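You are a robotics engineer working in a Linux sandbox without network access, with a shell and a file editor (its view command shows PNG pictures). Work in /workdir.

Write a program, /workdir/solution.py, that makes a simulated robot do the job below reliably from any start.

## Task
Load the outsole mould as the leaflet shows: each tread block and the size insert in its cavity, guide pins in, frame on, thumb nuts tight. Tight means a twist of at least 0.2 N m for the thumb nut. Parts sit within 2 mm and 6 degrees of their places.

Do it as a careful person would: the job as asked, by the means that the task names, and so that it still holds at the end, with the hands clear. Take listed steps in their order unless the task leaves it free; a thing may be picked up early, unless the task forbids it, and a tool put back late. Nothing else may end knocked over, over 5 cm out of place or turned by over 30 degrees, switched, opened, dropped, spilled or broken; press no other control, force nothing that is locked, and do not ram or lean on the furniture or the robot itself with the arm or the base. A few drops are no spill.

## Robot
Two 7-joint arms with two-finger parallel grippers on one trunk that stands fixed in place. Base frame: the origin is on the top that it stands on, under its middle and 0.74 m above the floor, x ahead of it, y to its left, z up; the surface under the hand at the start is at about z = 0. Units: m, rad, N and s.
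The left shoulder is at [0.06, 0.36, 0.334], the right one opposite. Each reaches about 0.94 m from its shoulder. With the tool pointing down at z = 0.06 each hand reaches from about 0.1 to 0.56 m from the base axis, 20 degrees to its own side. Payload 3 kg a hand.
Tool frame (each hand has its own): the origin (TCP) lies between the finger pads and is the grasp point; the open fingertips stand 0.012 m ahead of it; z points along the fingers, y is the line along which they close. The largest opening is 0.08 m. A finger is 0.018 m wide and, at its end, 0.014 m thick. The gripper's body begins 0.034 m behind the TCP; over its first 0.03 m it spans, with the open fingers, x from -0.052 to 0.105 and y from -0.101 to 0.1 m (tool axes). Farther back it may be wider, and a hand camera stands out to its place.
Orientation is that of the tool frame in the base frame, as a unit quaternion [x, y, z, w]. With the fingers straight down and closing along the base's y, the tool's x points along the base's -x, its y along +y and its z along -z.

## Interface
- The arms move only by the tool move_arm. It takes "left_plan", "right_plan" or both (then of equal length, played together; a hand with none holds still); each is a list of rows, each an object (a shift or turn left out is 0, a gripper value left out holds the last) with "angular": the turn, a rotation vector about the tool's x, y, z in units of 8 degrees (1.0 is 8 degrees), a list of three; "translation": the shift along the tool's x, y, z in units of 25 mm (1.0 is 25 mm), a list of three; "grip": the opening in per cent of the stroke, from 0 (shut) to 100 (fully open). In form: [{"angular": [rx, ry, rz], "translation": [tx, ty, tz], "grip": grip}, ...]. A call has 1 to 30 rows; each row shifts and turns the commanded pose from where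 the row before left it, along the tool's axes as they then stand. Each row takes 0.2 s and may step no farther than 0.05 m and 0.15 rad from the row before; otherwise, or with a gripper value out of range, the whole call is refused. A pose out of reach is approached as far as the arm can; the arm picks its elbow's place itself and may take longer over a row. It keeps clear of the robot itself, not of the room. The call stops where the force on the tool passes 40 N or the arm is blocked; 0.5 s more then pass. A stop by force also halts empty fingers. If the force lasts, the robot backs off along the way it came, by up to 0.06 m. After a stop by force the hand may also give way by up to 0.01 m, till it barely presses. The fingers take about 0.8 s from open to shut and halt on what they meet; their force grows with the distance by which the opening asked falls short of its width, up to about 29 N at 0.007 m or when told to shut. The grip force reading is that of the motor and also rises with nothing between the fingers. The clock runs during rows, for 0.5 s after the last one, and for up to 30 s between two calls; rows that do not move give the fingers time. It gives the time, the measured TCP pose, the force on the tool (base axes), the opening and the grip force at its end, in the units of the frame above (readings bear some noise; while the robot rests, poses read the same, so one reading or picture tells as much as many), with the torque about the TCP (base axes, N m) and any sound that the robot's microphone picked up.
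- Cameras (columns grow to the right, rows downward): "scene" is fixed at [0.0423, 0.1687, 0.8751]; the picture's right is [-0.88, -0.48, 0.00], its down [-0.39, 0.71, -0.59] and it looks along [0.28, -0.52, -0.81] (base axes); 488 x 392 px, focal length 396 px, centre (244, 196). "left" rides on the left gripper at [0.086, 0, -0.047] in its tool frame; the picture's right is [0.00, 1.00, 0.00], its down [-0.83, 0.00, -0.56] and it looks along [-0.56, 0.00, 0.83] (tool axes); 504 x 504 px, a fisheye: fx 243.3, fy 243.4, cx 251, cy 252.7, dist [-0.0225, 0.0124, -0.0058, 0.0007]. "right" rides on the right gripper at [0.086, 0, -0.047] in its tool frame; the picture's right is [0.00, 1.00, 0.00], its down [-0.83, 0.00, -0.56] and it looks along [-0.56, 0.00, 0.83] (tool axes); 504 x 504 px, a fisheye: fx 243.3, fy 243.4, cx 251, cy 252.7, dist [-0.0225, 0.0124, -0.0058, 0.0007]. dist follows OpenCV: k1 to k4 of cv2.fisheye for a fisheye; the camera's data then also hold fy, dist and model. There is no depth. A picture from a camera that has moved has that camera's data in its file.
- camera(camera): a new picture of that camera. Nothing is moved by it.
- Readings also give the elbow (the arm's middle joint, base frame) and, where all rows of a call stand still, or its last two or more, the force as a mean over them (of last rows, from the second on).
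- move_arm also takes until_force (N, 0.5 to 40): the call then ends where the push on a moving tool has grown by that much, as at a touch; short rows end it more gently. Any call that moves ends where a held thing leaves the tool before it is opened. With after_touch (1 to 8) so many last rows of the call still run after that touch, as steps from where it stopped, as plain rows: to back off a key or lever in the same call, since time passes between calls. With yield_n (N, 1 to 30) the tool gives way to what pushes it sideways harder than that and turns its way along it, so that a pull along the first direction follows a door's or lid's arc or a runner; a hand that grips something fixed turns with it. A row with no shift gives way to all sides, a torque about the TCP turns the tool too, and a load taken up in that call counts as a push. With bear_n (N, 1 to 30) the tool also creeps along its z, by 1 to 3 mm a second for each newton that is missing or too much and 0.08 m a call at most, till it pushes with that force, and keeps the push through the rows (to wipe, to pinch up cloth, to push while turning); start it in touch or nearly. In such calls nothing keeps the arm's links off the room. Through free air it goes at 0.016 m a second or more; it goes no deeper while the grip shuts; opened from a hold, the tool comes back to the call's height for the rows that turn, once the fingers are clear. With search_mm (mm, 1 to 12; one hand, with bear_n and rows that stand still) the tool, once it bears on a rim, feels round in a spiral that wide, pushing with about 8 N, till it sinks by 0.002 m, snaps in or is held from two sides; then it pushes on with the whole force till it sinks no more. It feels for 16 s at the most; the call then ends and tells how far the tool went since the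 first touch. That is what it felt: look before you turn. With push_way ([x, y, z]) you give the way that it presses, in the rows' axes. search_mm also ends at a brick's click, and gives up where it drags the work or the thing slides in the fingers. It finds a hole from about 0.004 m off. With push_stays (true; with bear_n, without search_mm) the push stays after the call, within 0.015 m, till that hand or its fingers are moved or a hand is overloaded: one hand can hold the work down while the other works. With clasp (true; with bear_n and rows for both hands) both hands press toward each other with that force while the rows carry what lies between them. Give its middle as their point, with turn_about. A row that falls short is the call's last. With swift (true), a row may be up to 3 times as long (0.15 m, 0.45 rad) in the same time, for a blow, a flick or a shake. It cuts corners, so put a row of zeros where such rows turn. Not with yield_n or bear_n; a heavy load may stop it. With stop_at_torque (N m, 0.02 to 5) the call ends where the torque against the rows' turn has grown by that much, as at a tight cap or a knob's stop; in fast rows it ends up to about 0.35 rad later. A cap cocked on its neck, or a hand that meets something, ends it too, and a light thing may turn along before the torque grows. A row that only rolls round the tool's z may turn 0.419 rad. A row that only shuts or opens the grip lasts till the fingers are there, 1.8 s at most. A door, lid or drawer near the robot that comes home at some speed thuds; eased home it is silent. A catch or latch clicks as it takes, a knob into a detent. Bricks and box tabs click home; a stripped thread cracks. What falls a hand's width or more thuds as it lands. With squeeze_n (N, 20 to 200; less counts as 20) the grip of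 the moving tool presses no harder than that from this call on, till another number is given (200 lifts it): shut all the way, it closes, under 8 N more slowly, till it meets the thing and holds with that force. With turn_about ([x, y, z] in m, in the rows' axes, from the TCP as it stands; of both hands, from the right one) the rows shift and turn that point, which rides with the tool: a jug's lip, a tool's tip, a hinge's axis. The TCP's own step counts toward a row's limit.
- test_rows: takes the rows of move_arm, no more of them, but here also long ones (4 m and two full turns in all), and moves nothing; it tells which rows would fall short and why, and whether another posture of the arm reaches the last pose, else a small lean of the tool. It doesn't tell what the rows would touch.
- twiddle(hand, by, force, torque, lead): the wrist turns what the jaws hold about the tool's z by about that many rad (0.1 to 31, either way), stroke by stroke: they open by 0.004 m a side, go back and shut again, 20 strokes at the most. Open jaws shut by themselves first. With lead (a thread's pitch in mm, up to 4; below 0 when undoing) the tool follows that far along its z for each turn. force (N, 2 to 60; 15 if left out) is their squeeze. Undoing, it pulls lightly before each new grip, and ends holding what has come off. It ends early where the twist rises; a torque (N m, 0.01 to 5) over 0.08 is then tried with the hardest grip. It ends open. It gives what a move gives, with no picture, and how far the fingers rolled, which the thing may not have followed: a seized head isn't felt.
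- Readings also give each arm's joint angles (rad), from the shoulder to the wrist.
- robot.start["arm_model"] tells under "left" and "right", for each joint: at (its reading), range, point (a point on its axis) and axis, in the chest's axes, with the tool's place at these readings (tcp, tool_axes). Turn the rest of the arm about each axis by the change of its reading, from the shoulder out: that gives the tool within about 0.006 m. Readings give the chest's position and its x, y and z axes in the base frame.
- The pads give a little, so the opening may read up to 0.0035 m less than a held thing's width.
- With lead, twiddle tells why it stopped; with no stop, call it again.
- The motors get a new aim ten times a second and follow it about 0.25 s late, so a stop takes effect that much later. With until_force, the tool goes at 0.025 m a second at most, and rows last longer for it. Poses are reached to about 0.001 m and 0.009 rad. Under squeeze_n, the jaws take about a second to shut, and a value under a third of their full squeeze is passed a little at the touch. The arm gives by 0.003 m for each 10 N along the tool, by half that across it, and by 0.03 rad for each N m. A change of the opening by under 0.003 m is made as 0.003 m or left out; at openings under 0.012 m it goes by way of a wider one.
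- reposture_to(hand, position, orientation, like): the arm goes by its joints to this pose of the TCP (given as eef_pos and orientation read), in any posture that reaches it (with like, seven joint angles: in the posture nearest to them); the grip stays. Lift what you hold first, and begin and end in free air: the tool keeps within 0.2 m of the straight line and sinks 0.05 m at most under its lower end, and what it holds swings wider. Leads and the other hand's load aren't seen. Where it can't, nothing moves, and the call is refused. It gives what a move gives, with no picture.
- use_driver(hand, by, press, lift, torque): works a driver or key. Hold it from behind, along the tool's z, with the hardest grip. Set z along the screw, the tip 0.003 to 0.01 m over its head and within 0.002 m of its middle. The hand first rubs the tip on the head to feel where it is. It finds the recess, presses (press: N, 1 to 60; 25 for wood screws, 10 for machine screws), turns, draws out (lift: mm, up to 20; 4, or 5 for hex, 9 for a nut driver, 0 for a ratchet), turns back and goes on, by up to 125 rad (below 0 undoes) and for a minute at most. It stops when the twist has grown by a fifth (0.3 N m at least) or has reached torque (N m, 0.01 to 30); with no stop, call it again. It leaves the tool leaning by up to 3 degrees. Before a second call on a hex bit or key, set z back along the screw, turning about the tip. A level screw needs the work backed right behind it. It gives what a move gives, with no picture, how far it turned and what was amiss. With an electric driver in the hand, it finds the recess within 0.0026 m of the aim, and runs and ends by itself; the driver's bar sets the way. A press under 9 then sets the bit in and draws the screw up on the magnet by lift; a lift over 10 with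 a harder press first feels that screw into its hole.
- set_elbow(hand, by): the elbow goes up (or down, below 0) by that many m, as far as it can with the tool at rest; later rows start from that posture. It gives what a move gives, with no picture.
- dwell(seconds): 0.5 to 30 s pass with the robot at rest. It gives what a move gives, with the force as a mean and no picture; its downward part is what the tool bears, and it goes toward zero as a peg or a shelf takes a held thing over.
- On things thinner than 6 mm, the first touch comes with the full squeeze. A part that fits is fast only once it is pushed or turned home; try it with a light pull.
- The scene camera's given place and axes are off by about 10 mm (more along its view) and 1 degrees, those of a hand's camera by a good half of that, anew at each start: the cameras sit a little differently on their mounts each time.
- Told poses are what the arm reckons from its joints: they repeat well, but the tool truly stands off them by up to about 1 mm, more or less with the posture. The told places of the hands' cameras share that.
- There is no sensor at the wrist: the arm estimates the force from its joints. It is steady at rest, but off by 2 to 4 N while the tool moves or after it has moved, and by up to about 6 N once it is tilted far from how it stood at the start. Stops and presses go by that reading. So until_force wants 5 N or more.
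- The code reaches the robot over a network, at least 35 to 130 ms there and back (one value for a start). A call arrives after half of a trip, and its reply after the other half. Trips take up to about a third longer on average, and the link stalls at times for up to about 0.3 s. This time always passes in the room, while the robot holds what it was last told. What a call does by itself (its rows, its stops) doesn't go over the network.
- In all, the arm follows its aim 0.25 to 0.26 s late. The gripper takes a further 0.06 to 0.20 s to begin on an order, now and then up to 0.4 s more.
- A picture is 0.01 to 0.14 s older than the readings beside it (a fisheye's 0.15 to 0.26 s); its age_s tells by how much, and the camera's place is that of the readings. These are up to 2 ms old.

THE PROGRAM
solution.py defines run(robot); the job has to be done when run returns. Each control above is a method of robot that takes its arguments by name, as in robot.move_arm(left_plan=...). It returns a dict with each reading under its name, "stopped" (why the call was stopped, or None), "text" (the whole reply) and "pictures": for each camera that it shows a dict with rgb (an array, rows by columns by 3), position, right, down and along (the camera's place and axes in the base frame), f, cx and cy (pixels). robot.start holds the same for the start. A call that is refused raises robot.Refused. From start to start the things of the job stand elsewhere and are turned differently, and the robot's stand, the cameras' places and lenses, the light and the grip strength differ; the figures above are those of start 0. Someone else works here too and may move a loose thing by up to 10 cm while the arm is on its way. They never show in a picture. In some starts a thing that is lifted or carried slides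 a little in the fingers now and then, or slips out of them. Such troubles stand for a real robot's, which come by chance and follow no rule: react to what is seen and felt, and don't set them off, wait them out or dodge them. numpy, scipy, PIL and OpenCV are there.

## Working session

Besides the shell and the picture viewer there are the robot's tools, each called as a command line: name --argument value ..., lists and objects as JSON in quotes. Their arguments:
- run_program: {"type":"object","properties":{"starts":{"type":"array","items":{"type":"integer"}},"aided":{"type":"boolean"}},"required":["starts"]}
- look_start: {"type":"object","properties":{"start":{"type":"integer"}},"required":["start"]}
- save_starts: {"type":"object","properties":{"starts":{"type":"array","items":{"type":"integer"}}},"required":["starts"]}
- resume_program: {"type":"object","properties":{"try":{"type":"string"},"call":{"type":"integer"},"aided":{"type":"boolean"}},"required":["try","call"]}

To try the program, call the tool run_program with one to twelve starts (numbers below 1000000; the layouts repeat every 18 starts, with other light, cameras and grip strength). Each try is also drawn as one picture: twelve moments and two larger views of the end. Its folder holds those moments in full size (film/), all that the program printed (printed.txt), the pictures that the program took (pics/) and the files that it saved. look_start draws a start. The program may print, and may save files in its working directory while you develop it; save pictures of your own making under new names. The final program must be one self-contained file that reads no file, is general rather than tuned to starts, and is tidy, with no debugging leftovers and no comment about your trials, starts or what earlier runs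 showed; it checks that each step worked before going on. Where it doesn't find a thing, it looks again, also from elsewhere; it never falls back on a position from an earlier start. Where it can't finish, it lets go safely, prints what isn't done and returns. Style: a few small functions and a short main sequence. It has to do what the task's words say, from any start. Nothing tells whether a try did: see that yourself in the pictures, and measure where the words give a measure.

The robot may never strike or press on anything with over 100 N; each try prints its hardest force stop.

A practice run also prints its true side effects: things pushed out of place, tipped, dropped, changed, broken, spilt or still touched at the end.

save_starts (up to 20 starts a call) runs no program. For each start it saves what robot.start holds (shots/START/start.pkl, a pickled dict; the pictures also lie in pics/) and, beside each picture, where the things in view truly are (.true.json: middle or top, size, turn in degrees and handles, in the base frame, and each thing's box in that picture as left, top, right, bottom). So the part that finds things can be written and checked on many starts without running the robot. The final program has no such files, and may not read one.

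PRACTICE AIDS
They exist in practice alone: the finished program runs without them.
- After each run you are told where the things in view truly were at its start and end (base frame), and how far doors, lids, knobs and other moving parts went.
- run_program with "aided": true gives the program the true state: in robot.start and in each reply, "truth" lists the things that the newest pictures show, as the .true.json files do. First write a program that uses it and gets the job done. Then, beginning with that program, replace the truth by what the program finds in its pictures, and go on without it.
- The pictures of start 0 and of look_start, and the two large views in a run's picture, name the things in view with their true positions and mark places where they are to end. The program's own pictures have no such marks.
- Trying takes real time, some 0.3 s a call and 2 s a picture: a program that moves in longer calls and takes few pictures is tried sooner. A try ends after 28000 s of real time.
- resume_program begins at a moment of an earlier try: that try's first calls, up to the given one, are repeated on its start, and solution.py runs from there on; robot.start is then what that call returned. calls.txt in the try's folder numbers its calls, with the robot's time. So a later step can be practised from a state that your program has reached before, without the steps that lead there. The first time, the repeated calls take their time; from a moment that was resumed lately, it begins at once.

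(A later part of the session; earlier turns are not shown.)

```bash
cd /workdir && cat src/g_handling.py src/h_moves.py
```

```text
# ---------------------------------------------------------------- planning how to hold and move a part

TILTS = (0, 15, -12, 28, -22, 38, 48)
TOPPLE = 30


class Hold(NamedTuple):
    """A way to grip a part: the tool's pose in the part's frame, the width gripped and how poor a way it is.

    Where shutting the fingers draws the part over, `outcome` is the hold that this ends in."""
    tool: np.ndarray
    width: float
    cost: float
    outcome: tuple = None


def hand_pose(point, yaw, tilt):
    """The tool at a point, fingers down but for a tilt about the closing line (camera up when above 0)."""
    return shift(*point) @ turn(Z, yaw) @ DOWN @ turn(Y, tilt)


def upright(T):
    return slant(T) < 16


def touching(T, point):
    """The tool turned as at T with the lowest spot of its shut fingertips on a point."""
    tips = apply(T, FINGERTIPS)
    return shift(*point - tips[tips[:, 2] < tips[:, 2].min() + 1.5 * MM].mean(0)) @ T


def hold_on(part, floor, yaw, tilt, aside=0.0):
    """A grip from the top, with the fingertips above a floor and aside by a share of the way to the part's end."""
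    points = np.vstack([part.solid.corners, part.solid.points])
    x, y, _ = (points[points[:, 2] > floor] @ turn(Z, yaw)[:3, :3]).T
    along = (x.min() + x.max()) / 2 + aside * (np.ptp(x) / 2 - 2 * MM)
    waist, y = np.ptp(y[abs(x - along) < 4 * MM]), y[abs(x - along) < 9 * MM]
    dip = 5 * MM * np.cos(np.radians(tilt)) + 9 * MM * np.sin(np.radians(abs(tilt)))
    T = turn(Z, yaw) @ hand_pose((along, (y.min() + y.max()) / 2, floor + dip), 0, tilt) @ shift(z=-7 * MM)
    cost = 0.3 * (np.ptp(y) > np.ptp(x) + MM) + 0.6 * (yaw % 90 > 0) + abs(tilt) / 25
    return Hold(T, np.ptp(y), cost + abs(aside) * (9 - 8 * waist / np.ptp(y)))


def holds(part, yaw_step=90):
    """The ways to grip a part from its top, best first; only square ones serve to put it in its place."""
    ways = itertools.product(range(0, 360, 360 if part.round else yaw_step), TILTS)
    return sorted((hold_on(part, part.floor, *way) for way in ways), key=lambda hold: hold.cost)


def cramped_holds(part):
    """Grips for a tight corner: near the part's end, or begun off centre with the fingers wide open."""
    ways = itertools.product((part.floor, 3 * MM), range(0, 360, 360 if part.round else 8), range(-28, 61, 8),
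                             (0, 0.5, -0.5, 0.8, -0.8, 1, -1))
    return [Hold(hold.tool @ shift(y=by), hold.width + 2 * abs(by), hold.cost + abs(by) / 0.02, hold)
            for hold in (hold_on(part, *way) for way in ways) if hold.width < STROKE - SPREAD
            for by in np.array([0, -0.5, 0.5]) * (STROKE - SPREAD - hold.width)]


def alike(part, T):
    """The poses that are as good as T."""
    return [T @ turn(Z, yaw) for yaw in range(0, 360, 20 if part.round and upright(T) else 360)]


class Reach(NamedTuple):
    """A way to a part: its cost, the part's pose, and the tool's pose and the posture where the approach begins."""
    cost: float = np.inf
    at: np.ndarray = None
    hover: np.ndarray = None
    posture: np.ndarray = None
    sweep: float = 0


def cheapest(*ways):
    return min(ways, key=lambda way: way[0])


def reach(cell, arm, part, hold, poses, lift=LIFT):
    """The best way for an arm to hold a part at one of the poses."""
    best = Reach()
    for at in poses:
        T = at @ hold.tool
        room = cell.clearance(T, hold.width + SPREAD, part)
        if room < 0.5 * MM or not np.isfinite(arm.posture_for([T])[0]):
            continue
        near = shift(z=lift) @ T
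        outward = unit(min((T[:3, 3] * [1, 1, 0] - foot for foot in (0, arm.chain.foot, arm.other.chain.foot)), key=np.linalg.norm))
        for extra, hover in ((0, near @ shift(z=-0.05)), (0.3, shift(*0.045 * outward + 0.02 * Z) @ near)):
            cost, q = arm.posture_for([hover, near, T])
            best = cheapest(best, Reach(cost + extra + 0.6 * MM / room, at, hover, q))
            if cost < 1:
                break
    return best


def turning(cell, arm, part, hold):
    """The best way for an arm to hold a nut on its stud with room to turn it to and fro."""
    poses = [cell.mould @ part.place @ turn(Z, -yaw) for yaw in range(0, 720, 15)]
    free = 2 * [cell.clearance(at @ hold.tool, hold.width + SPREAD, part) > 0.5 * MM
                and np.isfinite(arm.posture_for([at @ hold.tool])[0]) for at in poses[:24]]
    best = Reach()
    for steps in (14, 10, 7, 5, 4):
        for first in range(0, 24, 1 + steps // 6):
            if all(free[first:first + steps + 1]) and 4 / steps < best.cost:
                near = shift(z=LIFT) @ poses[first] @ hold.tool
                stroke = [at @ hold.tool for at in poses[first:first + steps:2] + [poses[first + steps]]]
                cost, q = arm.posture_for([near @ shift(z=-0.05), near] + stroke)
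                best = cheapest(best, Reach(cost + 4 / steps, poses[first], near @ shift(z=-0.05), q, 15 * steps))
    return best


def finishes(cell, part):
    """The arms and holds that can set a part in its place, cheapest first: cost, arm, hold, reach."""
    ways = []
    for hold, arm in itertools.product(holds(part), cell.arms):
        if hold.cost < min([way[0] for way in ways], default=np.inf) + (0 if part in cell.nuts else 1):
            goal = cell.mould @ part.place
            end = turning(cell, arm, part, hold) if part in cell.nuts else reach(cell, arm, part, hold, alike(part, goal))
            ways.append((hold.cost + end.cost, arm, hold, end))
    return sorted((way for way in ways if np.isfinite(way[0])), key=lambda way: way[0])


def direct_plan(cell, part, start, ways, limit):
    """The best plan under a cost limit that takes a part from a pose to its place: cost, arm, hold, both reaches."""
    best = (limit,)
    for cost, arm, hold, end in ways:
        if cost + 0.4 < best[0]:
            begin = reach(cell, arm, part, hold, alike(part, start))
            best = cheapest(best, (cost + begin.cost + 0.2 * (arm is not cell.active), arm, hold, begin, end))
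    return best[1:]


def set_down(part, tool):
    """The most upright pose in which a part, held with the tool at a pose in its frame, can be left at the origin."""
    poses = DOWN @ turn(Y, np.arange(-28, 69 if part.colour == "steel" else 61)) @ inv(tool)
    T = poses[poses[:, 2, 2].argmax()]
    if part.colour == "steel" and slant(T) > 4:
        T = poses[abs(poses[:, 2, 2]).argmin()]
    hand = (hand_balls(T @ tool, 0) @ [0, 0, 1, -1]).min()
    return shift(*-apply(T, part.solid.centre) * [1, 1, 0] - min(part.solid.lowest(T), hand - 3.5 * MM) * Z) @ T


def odd_holds(part, at):
    """The ways to grip a part that is not upright; the cheap ones let it be turned far toward upright."""
    axis, points, found = at[:3, 2], apply(at, part.solid.points), []
    for yaw, tilt, rise in itertools.product(range(0, 360, 30), (-25, -22, -15, 0, 15, 30, 45), (0, 4, 8)):
        T = hand_pose(apply(at, part.core), np.degrees(np.arctan2(axis[1], axis[0])) + yaw, tilt) @ shift(z=-3 * MM)
        tips = (hand_balls(T, 0) @ [0, 0, 1, -1])[:16].min()
        raise_by = max(points[:, 2].min() + 0.6 * MM - tips, 0) + rise * MM
        T = shift(z=raise_by) @ T
        x, y, z = apply(inv(T), points).T
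        y = y[(abs(x) < 9 * MM) & (z < 12 * MM)]
        if len(y) and tips + raise_by < apply(at, part.core)[2] - 2 * MM:
            tool = inv(at) @ T @ shift(y=(y.min() + y.max()) / 2)
            gain = (slant(at) - slant(set_down(part, tool))) / min(slant(at), 80)
            skew = abs(np.sin(np.radians(2 * yaw))) * np.hypot(*axis[:2])
            found.append(Hold(tool, np.ptp(y), 3 * (1 - gain) + skew + abs(tilt) / 200 + rise / 6))
    return found


def grips(part, at, cramped=False):
    """The ways to lift a part from a pose, however it then sits in the fingers, best first: hold, turnover."""
    if upright(at):
        found = [(hold, np.eye(4)) for hold in (cramped_holds(part) if cramped else holds(part, 15))]
    else:
        found = [(hold, over) for over in part.turnovers for hold in odd_holds(part, at @ over)]
    return sorted(found, key=lambda grip: grip[0].cost)


def pickups(cell, part, at, options):
    """The arms and those of the grips that can lift a part from a pose, cheapest first: cost, arm, hold, reach."""
    ways = []
    for (hold, over), arm in itertools.product(options, cell.arms):
        if hold.cost < min([way[0] for way in ways], default=np.inf) + 0.6:
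            begin = reach(cell, arm, part, hold, alike(part, at @ over))
            ways += [(hold.cost + begin.cost, arm, hold, begin)] * bool(np.isfinite(begin.cost))
    return sorted(ways, key=lambda way: way[0])


def free_spots(cell, part):
    """Places on the table with room round them, away from where the part lies but on its way to the mould."""
    spots = apply(cell.mould, np.array([(u, v, 0.01) for u in np.arange(-0.36, 0.37, 0.03) for v in np.arange(-0.15, 0.2, 0.03)]))
    pieces = cell.pieces() + NEIGHBOURS.placed(cell.mould) + (FRAME.placed(cell.frame.pose) if cell.frame.pose is not None else [])
    room = np.array([piece_gaps(pieces, np.append(spot, 0)[None]).min() for spot in spots])
    goal = apply(cell.mould, part.place[:3, 3])
    way = np.linalg.norm(spots - part.middle, axis=1) + np.linalg.norm(spots - goal, axis=1) - 4 * room.clip(0, 0.08)
    return [spots[i] * [1, 1, 0] for i in np.argsort(way) if room[i] > 0.045]


def landings(cell, part, arm, hold, limit):
    """The reaches under a cost limit by which an arm can set a held part down on a free spot."""
    lying = set_down(part, hold.tool)
    for spot, yaw in itertools.product(free_spots(cell, part)[:60], range(0, 360, 45)):
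        end = reach(cell, arm, part, hold, [shift(*spot) @ turn(Z, yaw) @ lying])
        if end.cost < limit:
            yield end


def relay_plan(cell, part, ways, cramped):
    """A plan that moves a part to a free spot, if possible a handy one for its next move: arm, hold, both reaches."""
    starts = pickups(cell, part, part.pose, grips(part, part.pose, cramped))[:6]
    for slack, (_, arm, hold, begin) in itertools.product((1.2, 2.5, np.inf), starts):
        lying = set_down(part, (hold.outcome or hold).tool)
        further = grips(part, lying)[:6] if slant(lying) > TOPPLE else []
        for end in landings(cell, part, arm, hold.outcome or hold, slack + 0.5):
            if further:
                handy = any(way[3].cost < slack for way in pickups(cell, part, end.at, further))
            else:
                handy = not ways or direct_plan(cell, part, level(end.at), ways, ways[0][0] + slack + 0.2)
            if handy or slack == np.inf:
                return arm, hold, begin, end
    return ()


# ---------------------------------------------------------------- picking up and setting down

PITCH, THREAD, TIGHT = 1.3 * MM, 8 * MM, 0.3


def confirm(cell, part, at, view):
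    """The exact pose of a part that a close view should show at a pose; notes it if it lies otherwise."""
    middle = apply(at, part.solid.centre)
    view = view.behind(cell.pieces(part), middle, 0.04)
    if upright(at) and not part.round:
        share, T, seen = recognise(cell.kin(part.colour), middle + (10 * MM - part.solid.centre[2]) * Z, view)[0]
    else:
        shifts = np.array([(x, y, 0) for x in range(-5, 6) for y in range(-5, 6)]) * MM
        slack = (3, 3, 0.7, 0.5, 0.5, 0) if upright(at) else (3, 3, 0.7, 3, 3, 6)
        (T, share), seen = settle(part, trace(part.solid, at, [view], shifts)[1], [view], slack), part
    print(f'   confirm {seen.name} {share:.2f}', fmt(inv(at) @ T), truth_of(part, T))  #DBG
    part.lose()
    if share > (0.6 if upright(at) and not part.round else 0.45):
        assign(cell, seen, T)
    if part.pose is None or np.any(np.greater(apart(at, T), (0.004, 6))):
        raise Trouble("it is not where it was seen")
    return T


def grasp(part, arm, hold, at):
    """Lower the open fingers round a part at a pose and shut them on it."""
    T, final = at @ hold.tool, hold.outcome or hold
    part.lose()
    arm.move(shift(z=LIFT) @ T, rest=2, gap=hold.width + SPREAD)
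    width = arm.grip(0) if arm.feel(T, step=0.004) < 2.5 * MM else 0
    print(f'   grip {width * 1000:.1f} of {final.width * 1000:.1f}', fmt(inv(T) @ arm.tool))  #DBG
    if not max(0.5 * final.width, 4 * MM) < width < final.width + 4 * MM:
        arm.grip(hold.width + SPREAD)
        arm.shun(T)
        raise Trouble("it is not between the fingers")
    held = inv(arm.tool) @ T @ inv(final.tool)
    held[1, 3] = inv(final.tool)[1, 3]
    arm.load = Load(part, final, held)


def take(cell, part, arm, hold, begin):
    """Go to a part, look at it once more and grip it."""
    cell.use(arm)
    arm.approach(begin.posture)
    if arm.gap < hold.width + SPREAD - 2 * MM:
        arm.grip(hold.width + SPREAD)
    at = confirm(cell, part, begin.at, arm.look())
    if cell.clearance(at @ hold.tool, hold.width + SPREAD, part) < -0.5 * MM:
        raise Trouble("the fingers have no room there")
    grasp(part, arm, hold, at)


def set_aside(cell, arm, end):
    """Set the held part down on the table."""
    part, hold, held = arm.load
    arm.approach(end.posture)
    T = end.at @ inv(held)
    arm.move(shift(z=LIFT) @ T, shift(z=0.01) @ T)
    arm.feel(T, beyond=1 * MM)
    arm.grip(hold.width + SPREAD)
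    part.pose = level(end.at)
    if slant(end.at) > TOPPLE:
        part.lose(apply(end.at, part.solid.centre))


def line_up(cell, arm, end):
    """Bring the held part above its place; gives that place as the arm reckons it, by a look at the mould or frame."""
    part, _, held = arm.load
    arm.approach(end.posture)
    view = arm.look()
    solid, T = (FRAME, cell.frame.pose) if cell.frame.done else (MOULD, cell.mould)
    view.screens += part.solid.placed(view.tool @ held) + [
        piece for other in cell.parts if other.done and other is not cell.frame for piece in other.solid.placed(other.pose)]
    seen, share = fit(solid, T, [view], (1.5, 1.5, 1, 0.2, 0.2, 0.5), (3, 2, 1.5))
    print(f'   mould {share:.2f}', fmt(inv(T) @ seen))  #DBG
    return seen @ inv(T) @ end.at if share > 0.4 else end.at


def probes(arm, goal):
    """The tool's poses that put its load at a goal: as it was gripped, then as if it had slid between the pads."""
    T = goal @ inv(arm.load.pose)
    return [shift(*slide * MM * np.cross(T[:3, 1], Z)) @ T for slide in (0, 2.5, -2.5, 5, -5)]


def height_over(arm, T, point):
    """Press the shut fingertips, turned as at T, on a point; gives how far above it they meet something."""
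    T = touching(T, point)
    above = max(arm.aim[2, 3] - T[2, 3], 0.009)
    arm.move(shift(z=T[2, 3] + above - arm.aim[2, 3]) @ arm.aim, shift(z=above) @ T, step=0.02, rest=1)
    arm.grip(0)
    return arm.feel(T, beyond=3 * MM, step=0.0015)


def seated(part, arm, goal, tool):
    """Feel whether the top of a part stands as high as it does in its place."""
    height = height_over(arm, tool, apply(goal, part.top * Z))
    print(f'   height {height * 1000:.1f} tilt {slant(tool @ DOWN):.0f}', arm.reading('force'), truth_of(part, goal))  #DBG
    return abs(height) < 2 * MM


def fell_home(cell, part):
    """Feel whether a part that was lost above its place has dropped into it."""
    goal = cell.mould @ part.place
    if part.pose is None and part.last is not None and np.linalg.norm((part.last - goal[:3, 3])[:2]) < 0.03:
        for _, arm, hold, end in finishes(cell, part)[:1]:
            cell.use(arm)
            arm.approach(end.posture)
            if seated(part, arm, end.at, end.at @ hold.tool):
                part.pose, part.done = end.at, True


def insert(cell, arm, end):
    """Set the held part into its place in the mould; takes it up again if it does not sit."""
    part, hold, _ = arm.load
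    goal, depth = line_up(cell, arm, end), PLATE_TOP - part.place[2, 3]
    tries = probes(arm, goal)
    arm.move(shift(z=LIFT) @ tries[0])
    for T in tries:
        arm.move(shift(z=depth + 7 * MM) @ T, step=0.02)
        height = arm.feel(T, beyond=2 * MM)
        print(f'   down {height * 1000:.1f}', fmt(inv(goal) @ arm.tool @ arm.load.pose), arm.reading('force'), truth_of(part, goal))  #DBG
        if height < 0.4 * depth:
            break
        arm.move(shift(z=depth + 7 * MM) @ T)
    else:
        raise Trouble("it does not go in")
    arm.grip(hold.width + SPREAD)
    part.lose(apply(goal, part.solid.centre))
    if not seated(part, arm, goal, T):
        arm.move(shift(z=0.01) @ arm.aim)
        grasp(part, arm, hold, shift(z=max(height, 0)) @ T @ inv(hold.tool))
        raise Trouble("it does not sit in its place")
    part.pose, part.done = end.at, True


def stroke(arm, goal, tool, start, stop, height, **stops):
    """Turn the tool round a stud from one angle to another (degrees, clockwise)."""
    angles = np.linspace(start, stop, int(np.ceil(abs(stop - start) / 15)) + 1)
    return arm.move(*(shift(z=height) @ goal @ turn(Z, -angle) @ tool for angle in angles), **stops)


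def start_thread(arm, goal, sweep):
    """Set the held nut on its stud and turn it till it resists a light pull."""
    tries = probes(arm, goal)
    arm.move(shift(z=LIFT) @ tries[0])
    for T in tries:
        arm.move(shift(z=THREAD + 6 * MM) @ T, step=0.02)
        arm.feel(shift(z=THREAD) @ T, beyond=1.5 * MM)
        print('   down', fmt(inv(goal) @ arm.tool @ arm.load.pose), arm.reading('force'), truth_of(arm.load.part, goal))  #DBG
        stroke(arm, goal, inv(goal) @ T, 0, sweep, THREAD - 1.5 * MM)
        low = arm.tool[2, 3]
        arm.move(shift(z=5.5 * MM) @ arm.aim, step=0.002)
        print('   pull', round((arm.tool[2, 3] - low) * 1000, 1), arm.reading('force'), truth_of(arm.load.part, goal))  #DBG
        if arm.tool[2, 3] - low < 2.5 * MM:
            arm.move(shift(z=-4.5 * MM) @ arm.aim)
            return
        stroke(arm, goal, inv(goal) @ T, sweep, 0, THREAD + 6 * MM)
    raise Trouble("it does not take the thread")


def screw_on(cell, arm, end):
    """Start the held nut on its stud and turn it, stroke by stroke, till the wrist meets the torque twice running."""
    part, hold, _ = arm.load
    goal = line_up(cell, arm, end)
    start_thread(arm, goal, end.sweep)
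    part.pose, part.stuck = end.at, True
    angle, turned, stops = end.sweep, 0, 0
    while True:
        turned += angle
        height = max(THREAD - 1.5 * MM - PITCH * turned / 360, 0)
        arm.grip(hold.width + SPREAD)
        stroke(arm, goal, hold.tool, angle, 0, height)
        if stops >= 2 and angle < 40 or turned > 9 * 360:
            break
        arm.grip(0)
        stops = (stops + 1) * stroke(arm, goal, hold.tool, 0, end.sweep, height, stop_at_torque=TIGHT)
        angle = (30 - heading(inv(goal) @ arm.tool @ inv(hold.tool))) % 360 - 30
        print(f'   stroke {turned:.0f} +{angle:.0f}', stops, round(arm.gap * 1000, 1), arm.reading('force'), arm.reading('ft_torque'), fmt(inv(arm.aim) @ arm.tool))  #DBG
    if stops < 2 or not seated(part, arm, goal, goal @ hold.tool):
        raise Trouble("it does not come tight on the frame")
    part.done = True
```

```bash
cd /workdir && cat src/i_frame.py src/y_debug.py src/z_main.py; cat dev/drop_tail.py; cat dev/drops.py
```

```text
# ---------------------------------------------------------------- the frame, carried with both hands

END_RAILS = np.array([(-141.7, 0.1, 1.5), (141.5, 4.5, 1.5)]) * MM
RAIL_WIDTH, CARRY_HEIGHT, FRAME_DROPS = 27 * MM, 0.062, (3.5 * MM, 13.5 * MM)


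def move_both(cell, targets, step=0.02, rest=0, **stops):
    """Move both tools straight to their targets, in step with each other."""
    count = max(len(rows_between(arm.aim, T, step)) for arm, T in zip(cell.arms, targets))
    plans = {f"{arm.name}_plan": rows_between(arm.aim, T, step, count) + [{}] * rest for arm, T in zip(cell.arms, targets)}
    for arm, T in zip(cell.arms, targets):
        arm.aim = T
    return cell.call("move_arm", **plans, **stops)


def grip_both(cell, gap):
    for arm in cell.arms:
        arm.load = None
    cell.call("move_arm", **{f"{arm.name}_plan": [{"grip": 100 * gap / STROKE}] for arm in cell.arms})


def carry(cell, T, **options):
    """Move the held frame to a pose."""
    return move_both(cell, [T @ inv(arm.load.pose) for arm in cell.arms], **options)


def frame_way(start, goal):
    """The frame's poses from where it is lifted to above its place."""
    first, last = level(start, max(CARRY_HEIGHT, start[2, 3] + 0.02)), level(goal, CARRY_HEIGHT)
    six = as_six(inv(first) @ last)
    return [first @ nudge(six * share) for share in np.linspace(0, 1, 2 + int(abs(six[5]) / 0.2))]


def frame_plan(cell):
    """For each arm, the tool's pose on its end of the frame and its posture above that end."""
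    start, goal = cell.frame.pose, cell.mould @ cell.frame.place
    way = [shift(z=0.07) @ start, start, *frame_way(start, goal), shift(z=0.01) @ goal]
    tools = [[(shift(*rail + 9 * MM * np.sin(np.radians(tilt)) * Z) @ hand_pose((0, 0, 0), yaw, tilt) @ shift(z=-0.012), tilt / 40)
              for yaw in (90, 270) for tilt in (0, 15, 28)] for rail in END_RAILS]
    best = (np.inf,)
    for (tool, poor), (other, other_poor) in itertools.product(*tools):
        if poor + other_poor < best[0] and min(cell.clearance(start @ T, RAIL_WIDTH + SPREAD, cell.frame) for T in (tool, other)) > 0:
            cost, path = cell.arms[0].postures_for([T @ tool for T in way])
            if path is not None:
                other_cost, other_path = cell.arms[1].postures_for([T @ other for T in way], path)
                if other_path is not None:
                    best = cheapest(best, (cost + other_cost + poor + other_poor, (tool, other), (path[0], other_path[0])))
    print('   frame plan', best[0], [(round(heading(T)), round(slant(T @ DOWN))) for T in best[1]] if len(best) > 1 else None)  #DBG
    if len(best) == 1:
        raise Trouble("it is out of reach")
    return best[1:]


def take_frame(cell):
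    """Grip the frame by both its ends; gives the pose from which it is taken."""
    frame, start = cell.frame, cell.frame.pose
    tools, postures = frame_plan(cell)
    cell.use(cell.arms[0])
    for arm, q in zip(cell.arms, postures):
        arm.approach(q)
    grip_both(cell, RAIL_WIDTH + SPREAD)
    fits = [fit(FRAME, start, [arm.look()], (3, 3, 0.5, 0.3, 0.3, 1)) for arm in cell.arms]
    for T, share in fits:  #DBG
        print(f'   frame {share:.2f}', fmt(inv(start) @ T))  #DBG
    frame.lose()
    if any(share < 0.5 or apart(T, start)[0] > 0.006 for T, share in fits):
        raise Trouble("it is not where it was seen")
    grips = [T @ tool for (T, _), tool in zip(fits, tools)]
    move_both(cell, [shift(z=LIFT) @ T for T in grips])
    if all(arm.feel(T, step=0.004) < 2.5 * MM for arm, T in zip(cell.arms, grips)):
        grip_both(cell, 0)
    print('   gaps', [arm.gap for arm in cell.arms], [arm.reading('force') for arm in cell.arms])  #DBG
    if any(abs(arm.gap - RAIL_WIDTH) > 4 * MM for arm in cell.arms):
        grip_both(cell, RAIL_WIDTH + SPREAD)
        raise Trouble("it is not between the fingers")
    for arm, tool in zip(cell.arms, tools):
        arm.load = Load(frame, Hold(tool, RAIL_WIDTH, 0), inv(tool))
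    return start


def load_frame(cell):
    """Carry the frame over the guide pins and let it down on them; puts it back if it does not go on."""
    frame, goal = cell.frame, cell.mould @ cell.frame.place
    start = take_frame(cell)
    way = frame_way(start, goal)
    for T in way + [shift(z=0.034) @ goal]:
        carry(cell, T)
    carry(cell, shift(z=FRAME_DROPS[1]) @ goal, step=0.0015, until_force=TOUCH)
    heights = [(arm.tool @ arm.load.pose)[2, 3] - goal[2, 3] for arm in cell.arms]
    print('   down', np.multiply(heights, 1000), [fmt(inv(goal) @ arm.tool @ arm.load.pose) for arm in cell.arms], [arm.reading('force') for arm in cell.arms])  #DBG
    if max(heights) > FRAME_DROPS[1] + 6 * MM:
        for T in way[::-1] + [shift(z=8 * MM) @ start]:
            carry(cell, T)
        carry(cell, start, step=0.002, until_force=TOUCH)
        grip_both(cell, RAIL_WIDTH + SPREAD)
        frame.pose = start
        raise Trouble("it does not go over the pins")
    carry(cell, goal @ shift(*END_RAILS[1] * X + FRAME_DROPS[1] * Z) @ turn(Y, -2) @ shift(*-END_RAILS[1] * X),
          step=0.0015, until_force=TOUCH)
    tools = [goal @ arm.load.hold.tool for arm in cell.arms]
    for arm in cell.arms:
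        arm.grip(RAIL_WIDTH + 6 * MM)
    frame.lose(goal[:3, 3])
    for _ in range(3):
        heights = [height_over(arm, T, apply(goal, rail * (X + Y) + frame.top * Z)) for arm, T, rail in zip(cell.arms, tools, END_RAILS)]
        print('   heights', np.multiply(heights, 1000), truth_of(frame, goal))  #DBG
        if max(np.abs(heights)) < 2 * MM:
            frame.pose, frame.done = goal, True
            return
    raise Trouble("it does not lie flat on the mould")
def fmt(T):  #DBG
    s = as_six(T)  #DBG
    return '[%.1f %.1f %.1f | %.1f %.1f %.1f]' % (*s[:3] * 1000, *np.degrees(s[3:]))  #DBG
def truth_of(part, T):  #DBG
    things = [t for t in REC.truth or [] if isinstance(t, dict)]  #DBG
    if not things: return ''  #DBG
    c = apply(T, part.solid.centre)  #DBG
    t = min(things, key=lambda t: np.linalg.norm(c - t['centre']))  #DBG
    if np.linalg.norm(c - t['centre']) > 0.03: return 'TRUE none'  #DBG
    return 'TRUE %s yaw %.0f tilt %s' % (((t['centre'] - c) * 1000).round(1), (t['yaw'] - heading(T) + 180) % 360 - 180, t['tilt'])  #DBG
def mark(cell, text):  #DBG
    import harness  #DBG
    print(text, 'call', REC.n, 't', round(REC.clock))  #DBG
    harness.checkpoint(REC, cell)  #DBG


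# ---------------------------------------------------------------- the job

def move_on(cell, part, ways, cramped):
    """Move a part to its place if one of the ways can take it there, else to a free spot; tells whether it could."""
    direct = ways and upright(part.pose) and not cramped and direct_plan(cell, part, part.pose, ways, ways[0][0] + 2.5)
    plan = direct or relay_plan(cell, part, ways, cramped)
    if plan:
        arm, hold, begin, end = plan
        print('  ', 'direct' if direct else 'relay', part.name, arm.name, 'tilt', round(slant(begin.at @ hold.tool @ DOWN)), round(slant(end.at @ hold.tool @ DOWN)), 'slant', round(slant(begin.at)), round(slant(end.at)), 'width', round(hold.width * 1000), f'{hold.cost:.1f} {begin.cost:.1f} {end.cost:.1f}', end.sweep or '')  #DBG
        take(cell, part, arm, hold, begin)
        (set_aside if not direct else screw_on if part in cell.nuts else insert)(cell, arm, end)
    return bool(plan)


def neighbours(cell, part, point):
    """The other loose parts close to a point, nearest first."""
    loose = [(np.linalg.norm(other.middle - point), other) for other in cell.fillings + cell.nuts
             if other is not part and other.pose is not None and not other.done]
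    return [other for distance, other in sorted(loose, key=lambda near: near[0]) if distance < 0.1]


def advance(cell, part):
    """Make one move toward loading a part; loose parts that lie on the mould or in the way go first."""
    strays = [other for other in cell.parts if other not in (part, cell.frame) and not other.done and cell.on_mould(other)]
    part = strays[0] if strays else part
    if not strays and part in cell.fillings + cell.pins:
        fell_home(cell, part)
    find(cell, part)
    if part is cell.frame:
        return load_frame(cell)
    if part.done or strays and not cell.on_mould(part):
        return
    ways = () if strays else finishes(cell, part)
    crowded = part.middle if ways or strays else apply(cell.mould, part.place[:3, 3])
    movers = [(part, ways)] * bool(ways or strays) + [(other, ()) for other in neighbours(cell, part, crowded)]
    if not any(move_on(cell, *mover, cramped) for mover in movers for cramped in (False, True)):
        part.lose()
        raise Trouble("it is out of reach")


def let_go(cell, arm):
    """Put down what a hand holds: on a free spot if it can get there, else on whatever is below it."""
    if arm.load and arm.load.part is not cell.frame:
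        for end in itertools.islice(landings(cell, arm.load.part, arm, arm.load.hold, 3), 0, 30, 10):
            with contextlib.suppress(Trouble):
                if arm.load:
                    set_aside(cell, arm, end)
    if arm.load:
        part, _, held = arm.load
        with contextlib.suppress(Trouble):
            arm.feel(shift(z=-part.solid.lowest(arm.aim @ held)) @ arm.aim, step=0.005)
        part.lose(apply(arm.tool @ held, part.solid.centre))
    if arm.load or arm.gap > 3 * MM and arm.reading("grasp_force") > 8:
        arm.grip(arm.gap + SPREAD)


def load(cell, part):
    """Bring a part to its place, with fresh tries where something goes wrong."""
    for _ in range(30):
        mark(cell, part.name)  #DBG
        try:
            advance(cell, part)
        except Trouble as trouble:
            print(f"{part.name}: {trouble}")
            for arm in cell.arms:
                let_go(cell, arm)
        if part.done or part.stuck:
            break
    if not part.done:
        raise Trouble(f"the {part.name} could not be loaded")


def stand_clear(cell):
    for arm in (cell.active, cell.active.other):
        with contextlib.suppress(Trouble):
            let_go(cell, arm)
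            arm.travel(arm.rest)
            arm.grip(STROKE)


def carry_on(cell):  #DBG
    try:  #DBG
        for part in cell.parts:  #DBG
            if not part.done: load(cell, part)  #DBG
    except Trouble as trouble:  #DBG
        print(f"Stopped: {trouble}.")  #DBG
    stand_clear(cell)  #DBG
    print("Not done:", ", ".join(part.name for part in cell.parts if not part.done) or "nothing")  #DBG
def run(robot):
    cell = Cell(robot)
    try:
        find_mould(cell)
        for arm in cell.arms[::-1]:
            calibrate(cell, arm)
        survey(cell)
        for part in cell.parts:
            load(cell, part)
    except Trouble as trouble:
        print(f"Stopped: {trouble}.")
    mark(cell, 'end')  #DBG
    stand_clear(cell)
    print("Not done:", ", ".join(part.name for part in cell.parts if not part.done) or "nothing")
DROPS={}
_insert=insert
def insert(cell, arm, end):
    part=arm.load.part; rng=cell.dev
    if DROPS.get(part.name):
        DROPS[part.name]-=1
        for _ in range(50):
            kind=rng.choice(['frame','mould','table','table'])
            u,v={'frame':(rng.uniform(-.14,.14),rng.uniform(.1,.21)),'mould':(rng.uniform(-.16,.16),rng.uniform(-.07,.08)),'table':(rng.uniform(-.3,.3),rng.uniform(-.15,.2))}[kind]
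            p=apply(cell.mould,np.array([u,v,rng.uniform(.1,.18)]))
            if not cell.in_workplace(p*[1,1,0]+.01*Z): continue
            cost,q=arm.posture_for([hand_pose(p,rng.uniform(0,360),rng.uniform(0,50))])
            if cost<1.5 and arm.leeway(q,cell.boxes())[0].min()>.03: break
        arm.travel(q); print('   DROP',kind,(np.array([u,v,p[2]])*1000).round(),'call',REC.n)
        arm.grip(.04); part.lose(arm.tool[:3,3]); arm.move(arm.aim,rest=4)
        raise Trouble('dropped on purpose')
    _insert(cell,arm,end)
TEST=['size insert','near breast block','near ball block','far front block','far breast block','toe block','heel guide pin']
def carry_on(cell):
    cell.dev=np.random.default_rng(int(abs(cell.mould[1,3])*1e6)+REC.n)
    for part in cell.parts:
        if part.name in TEST and not part.done:
            DROPS[part.name]=1
            try: load(cell, part)
            except Trouble as trouble: print(f"Stopped: {trouble}.")
    mark(cell,'end'); stand_clear(cell)
    print("Not done:", ", ".join(part.name for part in cell.parts if not part.done and part.name in TEST) or "nothing")
def run(robot):
    cell = Cell(robot)
    find_mould(cell)
    for arm in cell.arms[::-1]:
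        calibrate(cell, arm)
    survey(cell)
    carry_on(cell)
import sys,re,glob
for f in sorted(glob.glob('/workdir/runs/%s_*/log.txt'%sys.argv[1])):
    print('==',f.split('/')[-2]); cur=None; line=''
    for l in open(f):
        m=re.match(r'([a-z ]+) call (\d+)',l)
        if m and not l.startswith(' '):
            if m[1]!=cur:
                if line: print(line)
                cur=m[1]; line='%-18s%s:'%(cur,m[2])
            continue
        if 'DROP' in l: line+=' DROP(%s %s)'%(l.split()[1],l.split()[-1])
        elif 'SLIP' in l: line+=' SLIP(%s)'%l.split()[-1]
        elif l.startswith('   relay') or l.startswith('   direct'):
            m=re.search(r'(relay|direct) (.*?) (left|right) .*slant (\d+) (\d+)',l); line+=' %s%s%s'%(m[1][0].upper(),'' if m[2]==cur else '['+m[2]+']','' if m[4]=='0' else '%s>%s'%(m[4],m[5]))
        elif l.startswith('Stopped'): line+=' FAILED'
        elif cur and not l.startswith(' ') and ':' in l and 'purpose' not in l and 'Not done' not in l:
            t=l.split(':',1)[1].strip(); line+=' '+{'it is not where it was seen':'(moved)','it is not between the fingers':'(miss)','it is out of reach':'(reach)','it is not to be seen':'(unseen)','the fingers have no room there':'(room)'}.get(t,'('+t[:40]+')')
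    print(line)
```

```bash
cd /workdir && cat src/d_arms.py
```

```text
# ---------------------------------------------------------------- arms

def beads(a, b, radius, count):
    return [np.append(p, radius) for p in np.linspace(a, b, count)]


HAND_BALLS = np.array(
    beads([-0.01, -0.091, -0.045], [-0.01, 0.091, -0.045], 0.011, 13)
    + beads([0.01, -0.091, -0.045], [0.01, 0.091, -0.045], 0.011, 13)
    + beads([0, -0.08, -0.065], [0, 0.08, -0.065], 0.023, 7) + beads([0, -0.08, -0.092], [0, 0.08, -0.092], 0.023, 7)
    + [[-0.041, y, z, 0.013] for y in (-0.009, 0.009) for z in (-0.055, -0.078)]
    + [[0.092, 0, -0.06, 0.024], [0.055, 0, -0.085, 0.012], [0, 0, -0.125, 0.045], [0, 0, -0.16, 0.046]])


def finger_balls(gap):
    tips = [[x, s * (gap / 2 + y), z, 0.004] for s in (-1, 1) for x in (-0.005, 0.005) for y in (0.004, 0.01)
            for z in (0.008, 0)]
    return np.array(tips + [[0, s * (gap / 2 + 0.014), -0.02, 0.012] for s in (-1, 1)])


def hand_balls(T, gap):
    balls = np.vstack([finger_balls(gap), HAND_BALLS])
    return np.column_stack([apply(T, balls[:, :3]), balls[:, 3]])


def hand_screen(gap):
    """The hand's body and fingers as they block its camera's sight."""
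    fingers = [layers(oblong(21, width, (0, s * (gap / MM / 2 + width / 2 - 0.5))), low, high) for s in (-1, 1)
               for width, low, high in ((17, -12, 13), (30, -40, -6))]
    return Solid(fingers + [layers(oblong(50, 210), -120, -31)], spacing=1000)


def solve_turn(axis, v, a, value, branch):
    """The turn of v about an axis that makes its product with a equal a value, and whether there is one."""
    along = dot(v, axis) * dot(a, axis)
    cos, sin = dot(a, v) - along, dot(a, np.cross(axis, v))
    ratio = (value - along) / np.hypot(cos, sin)
    return np.arctan2(sin, cos) + branch * np.arccos(ratio.clip(-1, 1)), abs(ratio) <= 1


def angle_about(axis, v, w):
    return np.arctan2(dot(axis, np.cross(v, w)), dot(v, w) - dot(v, axis) * dot(w, axis))


class Chain:
    """An arm's kinematics and its bulk as balls."""

    def __init__(self, model, chest):
        self.at = np.array(model["at"])
        self.low, self.high = np.array(model["range"]).T
        self.least = np.maximum(self.low, [-9, -9, -2.0, 0.57, -1.65, 0.02, -9])
        self.most = np.minimum(self.high, [9, 9, 2.0, 9, 1.65, 9, 9])
        self.point = apply(chest, np.array(model["point"]))
        self.axis = unit(np.array(model["axis"]) @ chest[:3, :3].T)
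        self.tool = chest @ pose(Rotation.from_matrix(np.transpose(model["tool_axes"])).as_matrix(), model["tcp"])
        self.foot = self.point[0] * [1, 1, 0]
        self.side = np.sign(self.foot[1])
        links = self.link_balls()
        self.balls = np.vstack(links)
        self.link = np.concatenate([[i] * len(balls) for i, balls in enumerate(links)])

    def link_balls(self):
        foot, (shoulder, bend, elbow, wrist) = self.foot, self.point[[1, 2, 3, 5]]
        a2, a4, a6 = -self.side * self.axis[[1, 3, 5]]
        upper, fore = unit(bend - shoulder), self.axis[4] * np.sign(self.axis[4] @ (wrist - elbow))
        neck, top = apply(self.tool, np.array([[0, 0, -0.207], [0, 0, -0.247]]))
        return [[[*foot + 0.03 * Z, 0.078], [*foot + 0.09 * Z, 0.066], [*foot + 0.03 * Z - 0.08 * X, 0.085]],
                beads(foot + 0.15 * Z, foot + 0.21 * Z, 0.058, 2)
                + beads(shoulder - 0.04 * a2 - 0.06 * Z, shoulder - 0.072 * a2, 0.058, 2),
                beads(shoulder + 0.072 * a2, shoulder + 0.04 * a2 + 0.06 * upper, 0.058, 2)
                + beads(shoulder, shoulder + 0.19 * upper, 0.058, 4),
                beads(shoulder + 0.25 * upper, elbow + 0.055 * a4, 0.058, 2),
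                beads(elbow - 0.055 * a4, wrist - 0.31 * fore, 0.058, 2),
                beads(wrist - 0.26 * fore, wrist - 0.21 * fore, 0.056, 2) + [[*wrist + 0.07 * a6, 0.055]]
                + beads(wrist - 0.15 * fore + 0.05 * a6, wrist - 0.06 * fore + 0.08 * a6, 0.04, 3),
                beads(wrist, neck, 0.05, 3) + [[*top, 0.045]],
                np.column_stack([apply(self.tool, HAND_BALLS[:, :3]), HAND_BALLS[:, 3]])]

    def joint(self, i, by):
        R = spin(self.axis[i], by)
        return pose(R, self.point[i] - R @ self.point[i])

    def frames(self, q):
        q = np.atleast_2d(q)
        T = [np.tile(np.eye(4), (len(q), 1, 1))]
        for i in range(7):
            T.append(T[-1] @ self.joint(i, q[:, i] - self.at[i]))
        return np.stack(T, 1)

    def forward(self, q):
        return self.frames(q)[:, 7] @ self.tool

    def centres(self, q):
        T = self.frames(q)[:, self.link]
        return rotated(T[..., :3, :3], self.balls[:, :3]) + T[..., :3, 3]

    def postures(self, T, count=110):
        """Joint angles that put the tool at T, with the elbow and the wrist bent the usual way."""
        last, shoulder_branch = np.tile(np.linspace(self.low[6], self.high[6], count), 2), np.repeat([-1, 1], count)
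        a, (shoulder, elbow, wrist) = self.axis, self.point[[1, 3, 5]]
        d = np.zeros((7, len(last)))
        d[6] = last - self.at[6]
        G = T @ inv(self.tool) @ self.joint(6, -d[6])
        R, upper, fore = G[:, :3, :3], shoulder - elbow, wrist - elbow
        v = rotated(R.transpose(0, 2, 1), shoulder - R @ wrist - G[:, :3, 3])
        d[3], spans = solve_turn(a[3], fore, upper, (upper @ upper + fore @ fore - dot(v, v)) / 2, -1)
        w = spin(a[3], -d[3]) @ upper - fore
        d[5], bends = solve_turn(a[5], v, a[4], w @ a[4], -self.side)
        d[4] = angle_about(a[4], rotated(spin(a[5], d[5]), v), w)
        R = R @ (spin(a[3], d[3]) @ spin(a[4], d[4]) @ spin(a[5], d[5])).transpose(0, 2, 1)
        d[1], _ = solve_turn(a[1], a[2], a[0], R @ a[2] @ a[0], shoulder_branch)
        d[0] = angle_about(a[0], spin(a[1], d[1]) @ a[2], R @ a[2])
        d[2] = angle_about(a[2], a[1], (spin(a[0], d[0]) @ spin(a[1], d[1])).transpose(0, 2, 1) @ R @ a[1])
        q = self.low + (d.T + self.at - self.low) % (2 * np.pi)
        return q[spans & bends & (self.spare(q) > 0.03)]

    def spare(self, q):
        return np.minimum(q - self.least, self.most - q).min(-1)

    def strain(self, q):
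        """How awkward postures are."""
        return 0.15 * (q[:, 2] ** 2 + q[:, 4] ** 2) + 0.03 / self.spare(q) + 0.1 / (q[:, 3] - 0.5)


def ball_gap(centres, radii, others, other_radii):
    squares = dot(centres, centres)[:, :, None] + dot(others, others)[:, None] - 2 * centres @ others.transpose(0, 2, 1)
    return (np.sqrt(abs(squares)) - radii[:, None] - other_radii).min((1, 2))


def box_gap(centres, radii, boxes):
    """The least distance of each set of balls from the boxes (pose, half sizes)."""
    back, half = inv(np.array([T for T, _ in boxes])), np.array([h for _, h in boxes])
    x, y, z = (abs(centres @ back[:, i, :3].T + back[:, i, 3]) - half[:, i] for i in range(3))
    outside = np.sqrt(np.maximum(x, 0) ** 2 + np.maximum(y, 0) ** 2 + np.maximum(z, 0) ** 2)
    return (np.where(outside > 0, outside, np.maximum(np.maximum(x, y), z)) - radii[:, None]).min((1, 2))


def rows_between(start, end, step, least=1):
    """Rows that take the tool straight from one pose to another."""
    six = as_six(inv(start) @ end)
    roll = abs(six[:5]).max() < 1e-9
    six[:5] *= not roll
    count = int(np.ceil(max(np.linalg.norm(six[:3]) / step, np.linalg.norm(six[3:]) / (0.3 if roll else 0.14), least)))
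    return [{"angular": (six[3:] / count / np.radians(8)).tolist(),
             "translation": (six[:3] / count @ nudge(six * i / count)[:3, :3] / 0.025).tolist()} for i in range(count)]


class Load(NamedTuple):
    """What a hand holds: the part, the way it was meant to be held and its pose in the tool's frame."""
    part: Part
    hold: tuple
    pose: np.ndarray


class Arm:
    """One arm with its gripper and camera.

    `aim` is the commanded pose, `hover` the pose from which it went down, `shunned` poses at which it failed."""

    def __init__(self, cell, name):
        start = cell.robot.start
        self.cell, self.name = cell, name
        self.chain = Chain(start["arm_model"][name], pose(np.transpose(start["chest axes"]), start["chest position"]))
        self.aim = self.tool
        self.mount = np.eye(4)
        self.lens = inv(self.chain.tool) @ View(start["pictures"][name]).told
        self.load, self.hover, self.shunned, self.known = None, None, [], {}
        q = self.chain.postures(pose(p=self.chain.foot) @ turn(Z, self.chain.side * 35) @ shift(0.36, 0, 0.36) @ DOWN)
        self.rest = q[self.chain.strain(q).argmin()]

    def reading(self, key):
        return np.array(self.cell.readings[f"{self.name}_{key}"])

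    @property
    def tool(self):
        return pose(Rotation.from_quat(self.reading("orientation")).as_matrix(), self.reading("eef_pos"))

    @property
    def joints(self):
        return self.reading("joint angles")

    @property
    def gap(self):
        return float(self.reading("finger_gap"))

    @property
    def other(self):
        return next(arm for arm in self.cell.arms if arm is not self)

    def shun(self, T):
        self.shunned.append(T)
        self.known.clear()

    def look(self):
        picture = self.cell.robot.camera(camera=self.name)["pictures"][self.name]
        view = View(picture, self.mount)
        view.tool = view.told @ inv(self.lens)
        view.screens = hand_screen(self.gap).placed(view.tool)
        return view

    def look_from(self, q):
        """Take a picture from a posture; the view tells how to take it again."""
        self.cell.use(self)
        self.travel(q)
        view = self.look()
        view.n = REC.n  #DBG
        view.again = functools.partial(self.look_from, q)
        return view

    def move(self, *targets, step=0.04, rest=0, gap=None, **stops):
        """Go straight through the poses; tells whether one of the stops asked for ended the move."""
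        rows = [row for a, b in zip((self.aim, *targets), targets) for row in rows_between(a, b, step)] + [{}] * rest
        if gap is not None:
            rows[0]["grip"] = 100 * min(gap / STROKE, 1)
        self.aim = targets[-1]
        return any(self.cell.call("move_arm", **{f"{self.name}_plan": rows[i:i + 30]}, **stops) for i in range(0, len(rows), 30))

    def feel(self, T, beyond=0.0, step=0.002):
        """Go down gently to a pose, or that much beyond it; gives how far above the pose the tool halts."""
        if self.move(shift(z=-beyond) @ T, step=step, until_force=TOUCH):
            self.aim = shift(z=self.tool[2, 3] - T[2, 3]) @ T
        return self.tool[2, 3] - T[2, 3]

    def grip(self, gap):
        """Open or shut the fingers, anew if a jolt halts them; gives their gap."""
        self.load, plan = None, {f"{self.name}_plan": [{"grip": 100 * min(gap / STROKE, 1)}]}
        try:
            self.cell.call("move_arm", **plan)
        except Trouble:
            self.cell.call("move_arm", **plan)
        return self.gap

    def withdraw(self):
        """Leave the things on the table by the way that the tool came."""
        if self.hover is not None and np.linalg.norm(self.hover[:3, 3] - self.aim[:3, 3]) > 0.005:
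            up = shift(z=min(LIFT, self.hover[2, 3] - self.aim[2, 3])) @ self.aim
            self.move(up, pose(self.aim[:3, :3], self.hover[:3, 3]))
        self.hover = None

    def body_gap(self, q, beside):
        """How far postures keep from the robot's own body and from the other arm in the posture `beside`."""
        chain, twin = self.chain, self.other.chain
        centres, radii = chain.centres(q), chain.balls[:, 3]
        near, far, big = chain.link <= 2, chain.link >= 5, radii > 0.02
        own = ball_gap(centres[:, far], radii[far], centres[:, near], radii[near])
        both = ball_gap(centres[:, big], radii[big], twin.centres(beside)[:, big], radii[big])
        mast = box_gap(centres[:, ~near], radii[~near] + 0.015 * (chain.link[~near] < 7), MAST)
        return np.minimum(np.minimum(own, both - 0.005) - BODY_MARGIN, mast - MAST_MARGIN)

    def room_gap(self, q, boxes):
        outer = self.chain.link >= 3
        return box_gap(self.chain.centres(q)[:, outer], self.chain.balls[outer, 3], boxes)

    def choices(self, T, beside):
        """The postures that put the tool at T clear of everything, and their costs."""
        key = T.round(6).tobytes() + beside.tobytes()
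            q = self.chain.postures(T)
            q = q[::1 + len(q) // 16]
            gap = np.minimum(self.body_gap(q, beside), self.room_gap(q, self.cell.boxes()) - 0.003) if len(q) else np.zeros(0)
            failures = sum(np.all(np.less(apart(T, failed), (0.012, 12))) for failed in self.shunned)
            self.known[key] = q[gap > 0], self.chain.strain(q[gap > 0]) + 0.004 / (gap[gap > 0] + 0.002) + 2 * failures

    def postures_for(self, poses, beside=None):
        """The cost of the best way to reach the poses in turn and its joint angles at each of them."""
        paths, cost = [], 0
        for T, other in zip(poses, itertools.repeat(self.other.rest) if beside is None else beside):
            q, here = self.choices(T, other)
            if not len(q):
                return np.inf, None
            if paths:
                jump = abs(paths[-1][:, None] - q).max(-1)
                nearest = jump.argmin(1)
                here, q = np.where(jump.min(1) < 0.6, here[nearest] + jump.min(1), np.inf), q[nearest]
            paths.append(q)
            cost = cost + here
            if not np.isfinite(cost).any():
                return np.inf, None
        best = np.argmin(cost + 0.03 * abs(paths[0] - self.joints).sum(1))
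        return cost[best] / len(poses), np.array(paths)[:, best]

    def posture_for(self, poses):
        cost, path = self.postures_for(poses)
        return cost, None if path is None else path[0]

    def leeway(self, q, boxes):
        """For each posture the gaps to the robot, from the arm to the room, and from fingers and load to the room."""
        small, T = finger_balls(self.gap), self.chain.forward(q)
        if self.load:
            small = np.vstack([small, np.pad(apply(self.load.pose, self.load.part.solid.corners[::3]), ((0, 0), (0, 1)))])
        centres = rotated(T[:, None, :3, :3], small[:, :3]) + T[:, None, :3, 3]
        return np.column_stack([self.body_gap(q, self.other.joints), self.room_gap(q, boxes),
                                box_gap(centres, small[:, 3], boxes)])

    def passable(self, a, b, boxes):
        q = np.linspace(a, b, int(abs(b - a).max() / 0.04) + 3)
        tcp = self.chain.forward(q)[:, :3, 3]
        stray = np.linalg.norm(tcp - np.linspace(tcp[0], tcp[-1], len(q)), axis=1).max()
        if stray > 0.17 or tcp[:, 2].min() < min(tcp[0, 2], tcp[-1, 2]) - 0.035:
            return False
        gaps = self.leeway(q, boxes)
        share = np.linspace(0, 1, len(q))[:, None]
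        run = 0.04 * abs(b - a).max()
        wanted = np.minimum(np.minimum(gaps[0] + run * share, gaps[-1] + run * (1 - share)) - 0.003, [0.0, 0.025, 0.012])
        return bool((gaps >= wanted).all())

    def route(self, goal, attempt):
        """Postures to pass through on the way to a goal posture, or None; later attempts stray farther."""
        start, boxes = self.joints, self.cell.boxes() + [CLUTTER]
        if not attempt and self.passable(start, goal, boxes):
            return [goal]
        rng, nodes = self.cell.rng, [self.rest]
        for share, rise, out in itertools.product((0, 0.3, 0.5, 0.7, 1), (0.07, 0.14, 0.24), (0, 0.1)):
            between = start + share * (goal - start)
            T = self.chain.forward(between)[0]
            q = self.chain.postures(shift(*rise * Z + out * unit(T[:3, 3] * [1, 1, 0] - self.chain.foot)) @ T)
            nodes += list(q[np.argsort(abs(q - between).sum(1))[:1]])
        nodes = np.array(nodes)
        scattered = nodes[rng.integers(len(nodes), size=120)] + rng.normal(0, 0.3 + 0.07 * attempt, (120, 7))
        nodes = np.vstack([nodes, scattered]) if attempt < 2 else scattered
        nodes = nodes[(self.chain.spare(nodes) > 0.06) & (self.leeway(nodes, boxes) > [0.01, 0.035, 0.025]).all(1)]
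        nodes = np.vstack([start, goal, nodes])
        length = np.linalg.norm((nodes[:, None] - nodes) * [1, 1, 0.8, 0.8, 0.5, 0.5, 0.3], axis=-1) + 0.6
        length[0, 1] = np.inf
        checked = set()
        while len(checked) < 400:
            before = dijkstra(length, indices=0, return_predecessors=True)[1]
            if before[1] < 0:
                break
            way = [1]
            while way[0]:
                way.insert(0, before[way[0]])
            for i, j in zip(way, way[1:]):
                if (i, j) not in checked and not self.passable(nodes[i], nodes[j], boxes):
                    length[i, j] = np.inf
                checked.add((i, j))
            if np.isfinite(length[way[:-1], way[1:]]).all():
                return list(nodes[way[1:]])
        return None

    def travel(self, goal):
        """Go by the joints to a posture, clear of everything known."""
        self.withdraw()
        for attempt in range(8):
            way = [] if abs(self.joints - goal).max() < 0.02 else self.route(goal, attempt)
            if way is not None and all(self.swing(q) for q in way):
                return
        self.shun(self.chain.forward(goal)[0])
        raise Trouble(f"the {self.name} arm finds no way")

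    def approach(self, goal):
        """Travel to a posture from which the tool is to go down."""
        self.travel(goal)
        self.hover = self.aim

    def swing(self, q):
        T = self.chain.forward(q)[0]
        try:
            self.cell.call("reposture_to", hand=self.name, position=T[:3, 3].tolist(), like=q.tolist(),
                           orientation=Rotation.from_matrix(T[:3, :3]).as_quat().tolist())
        except self.cell.robot.Refused:
            return False
        arrived = apart(self.tool, T)[0] < 0.004
        self.aim = T if arrived else self.tool
        return arrived
```

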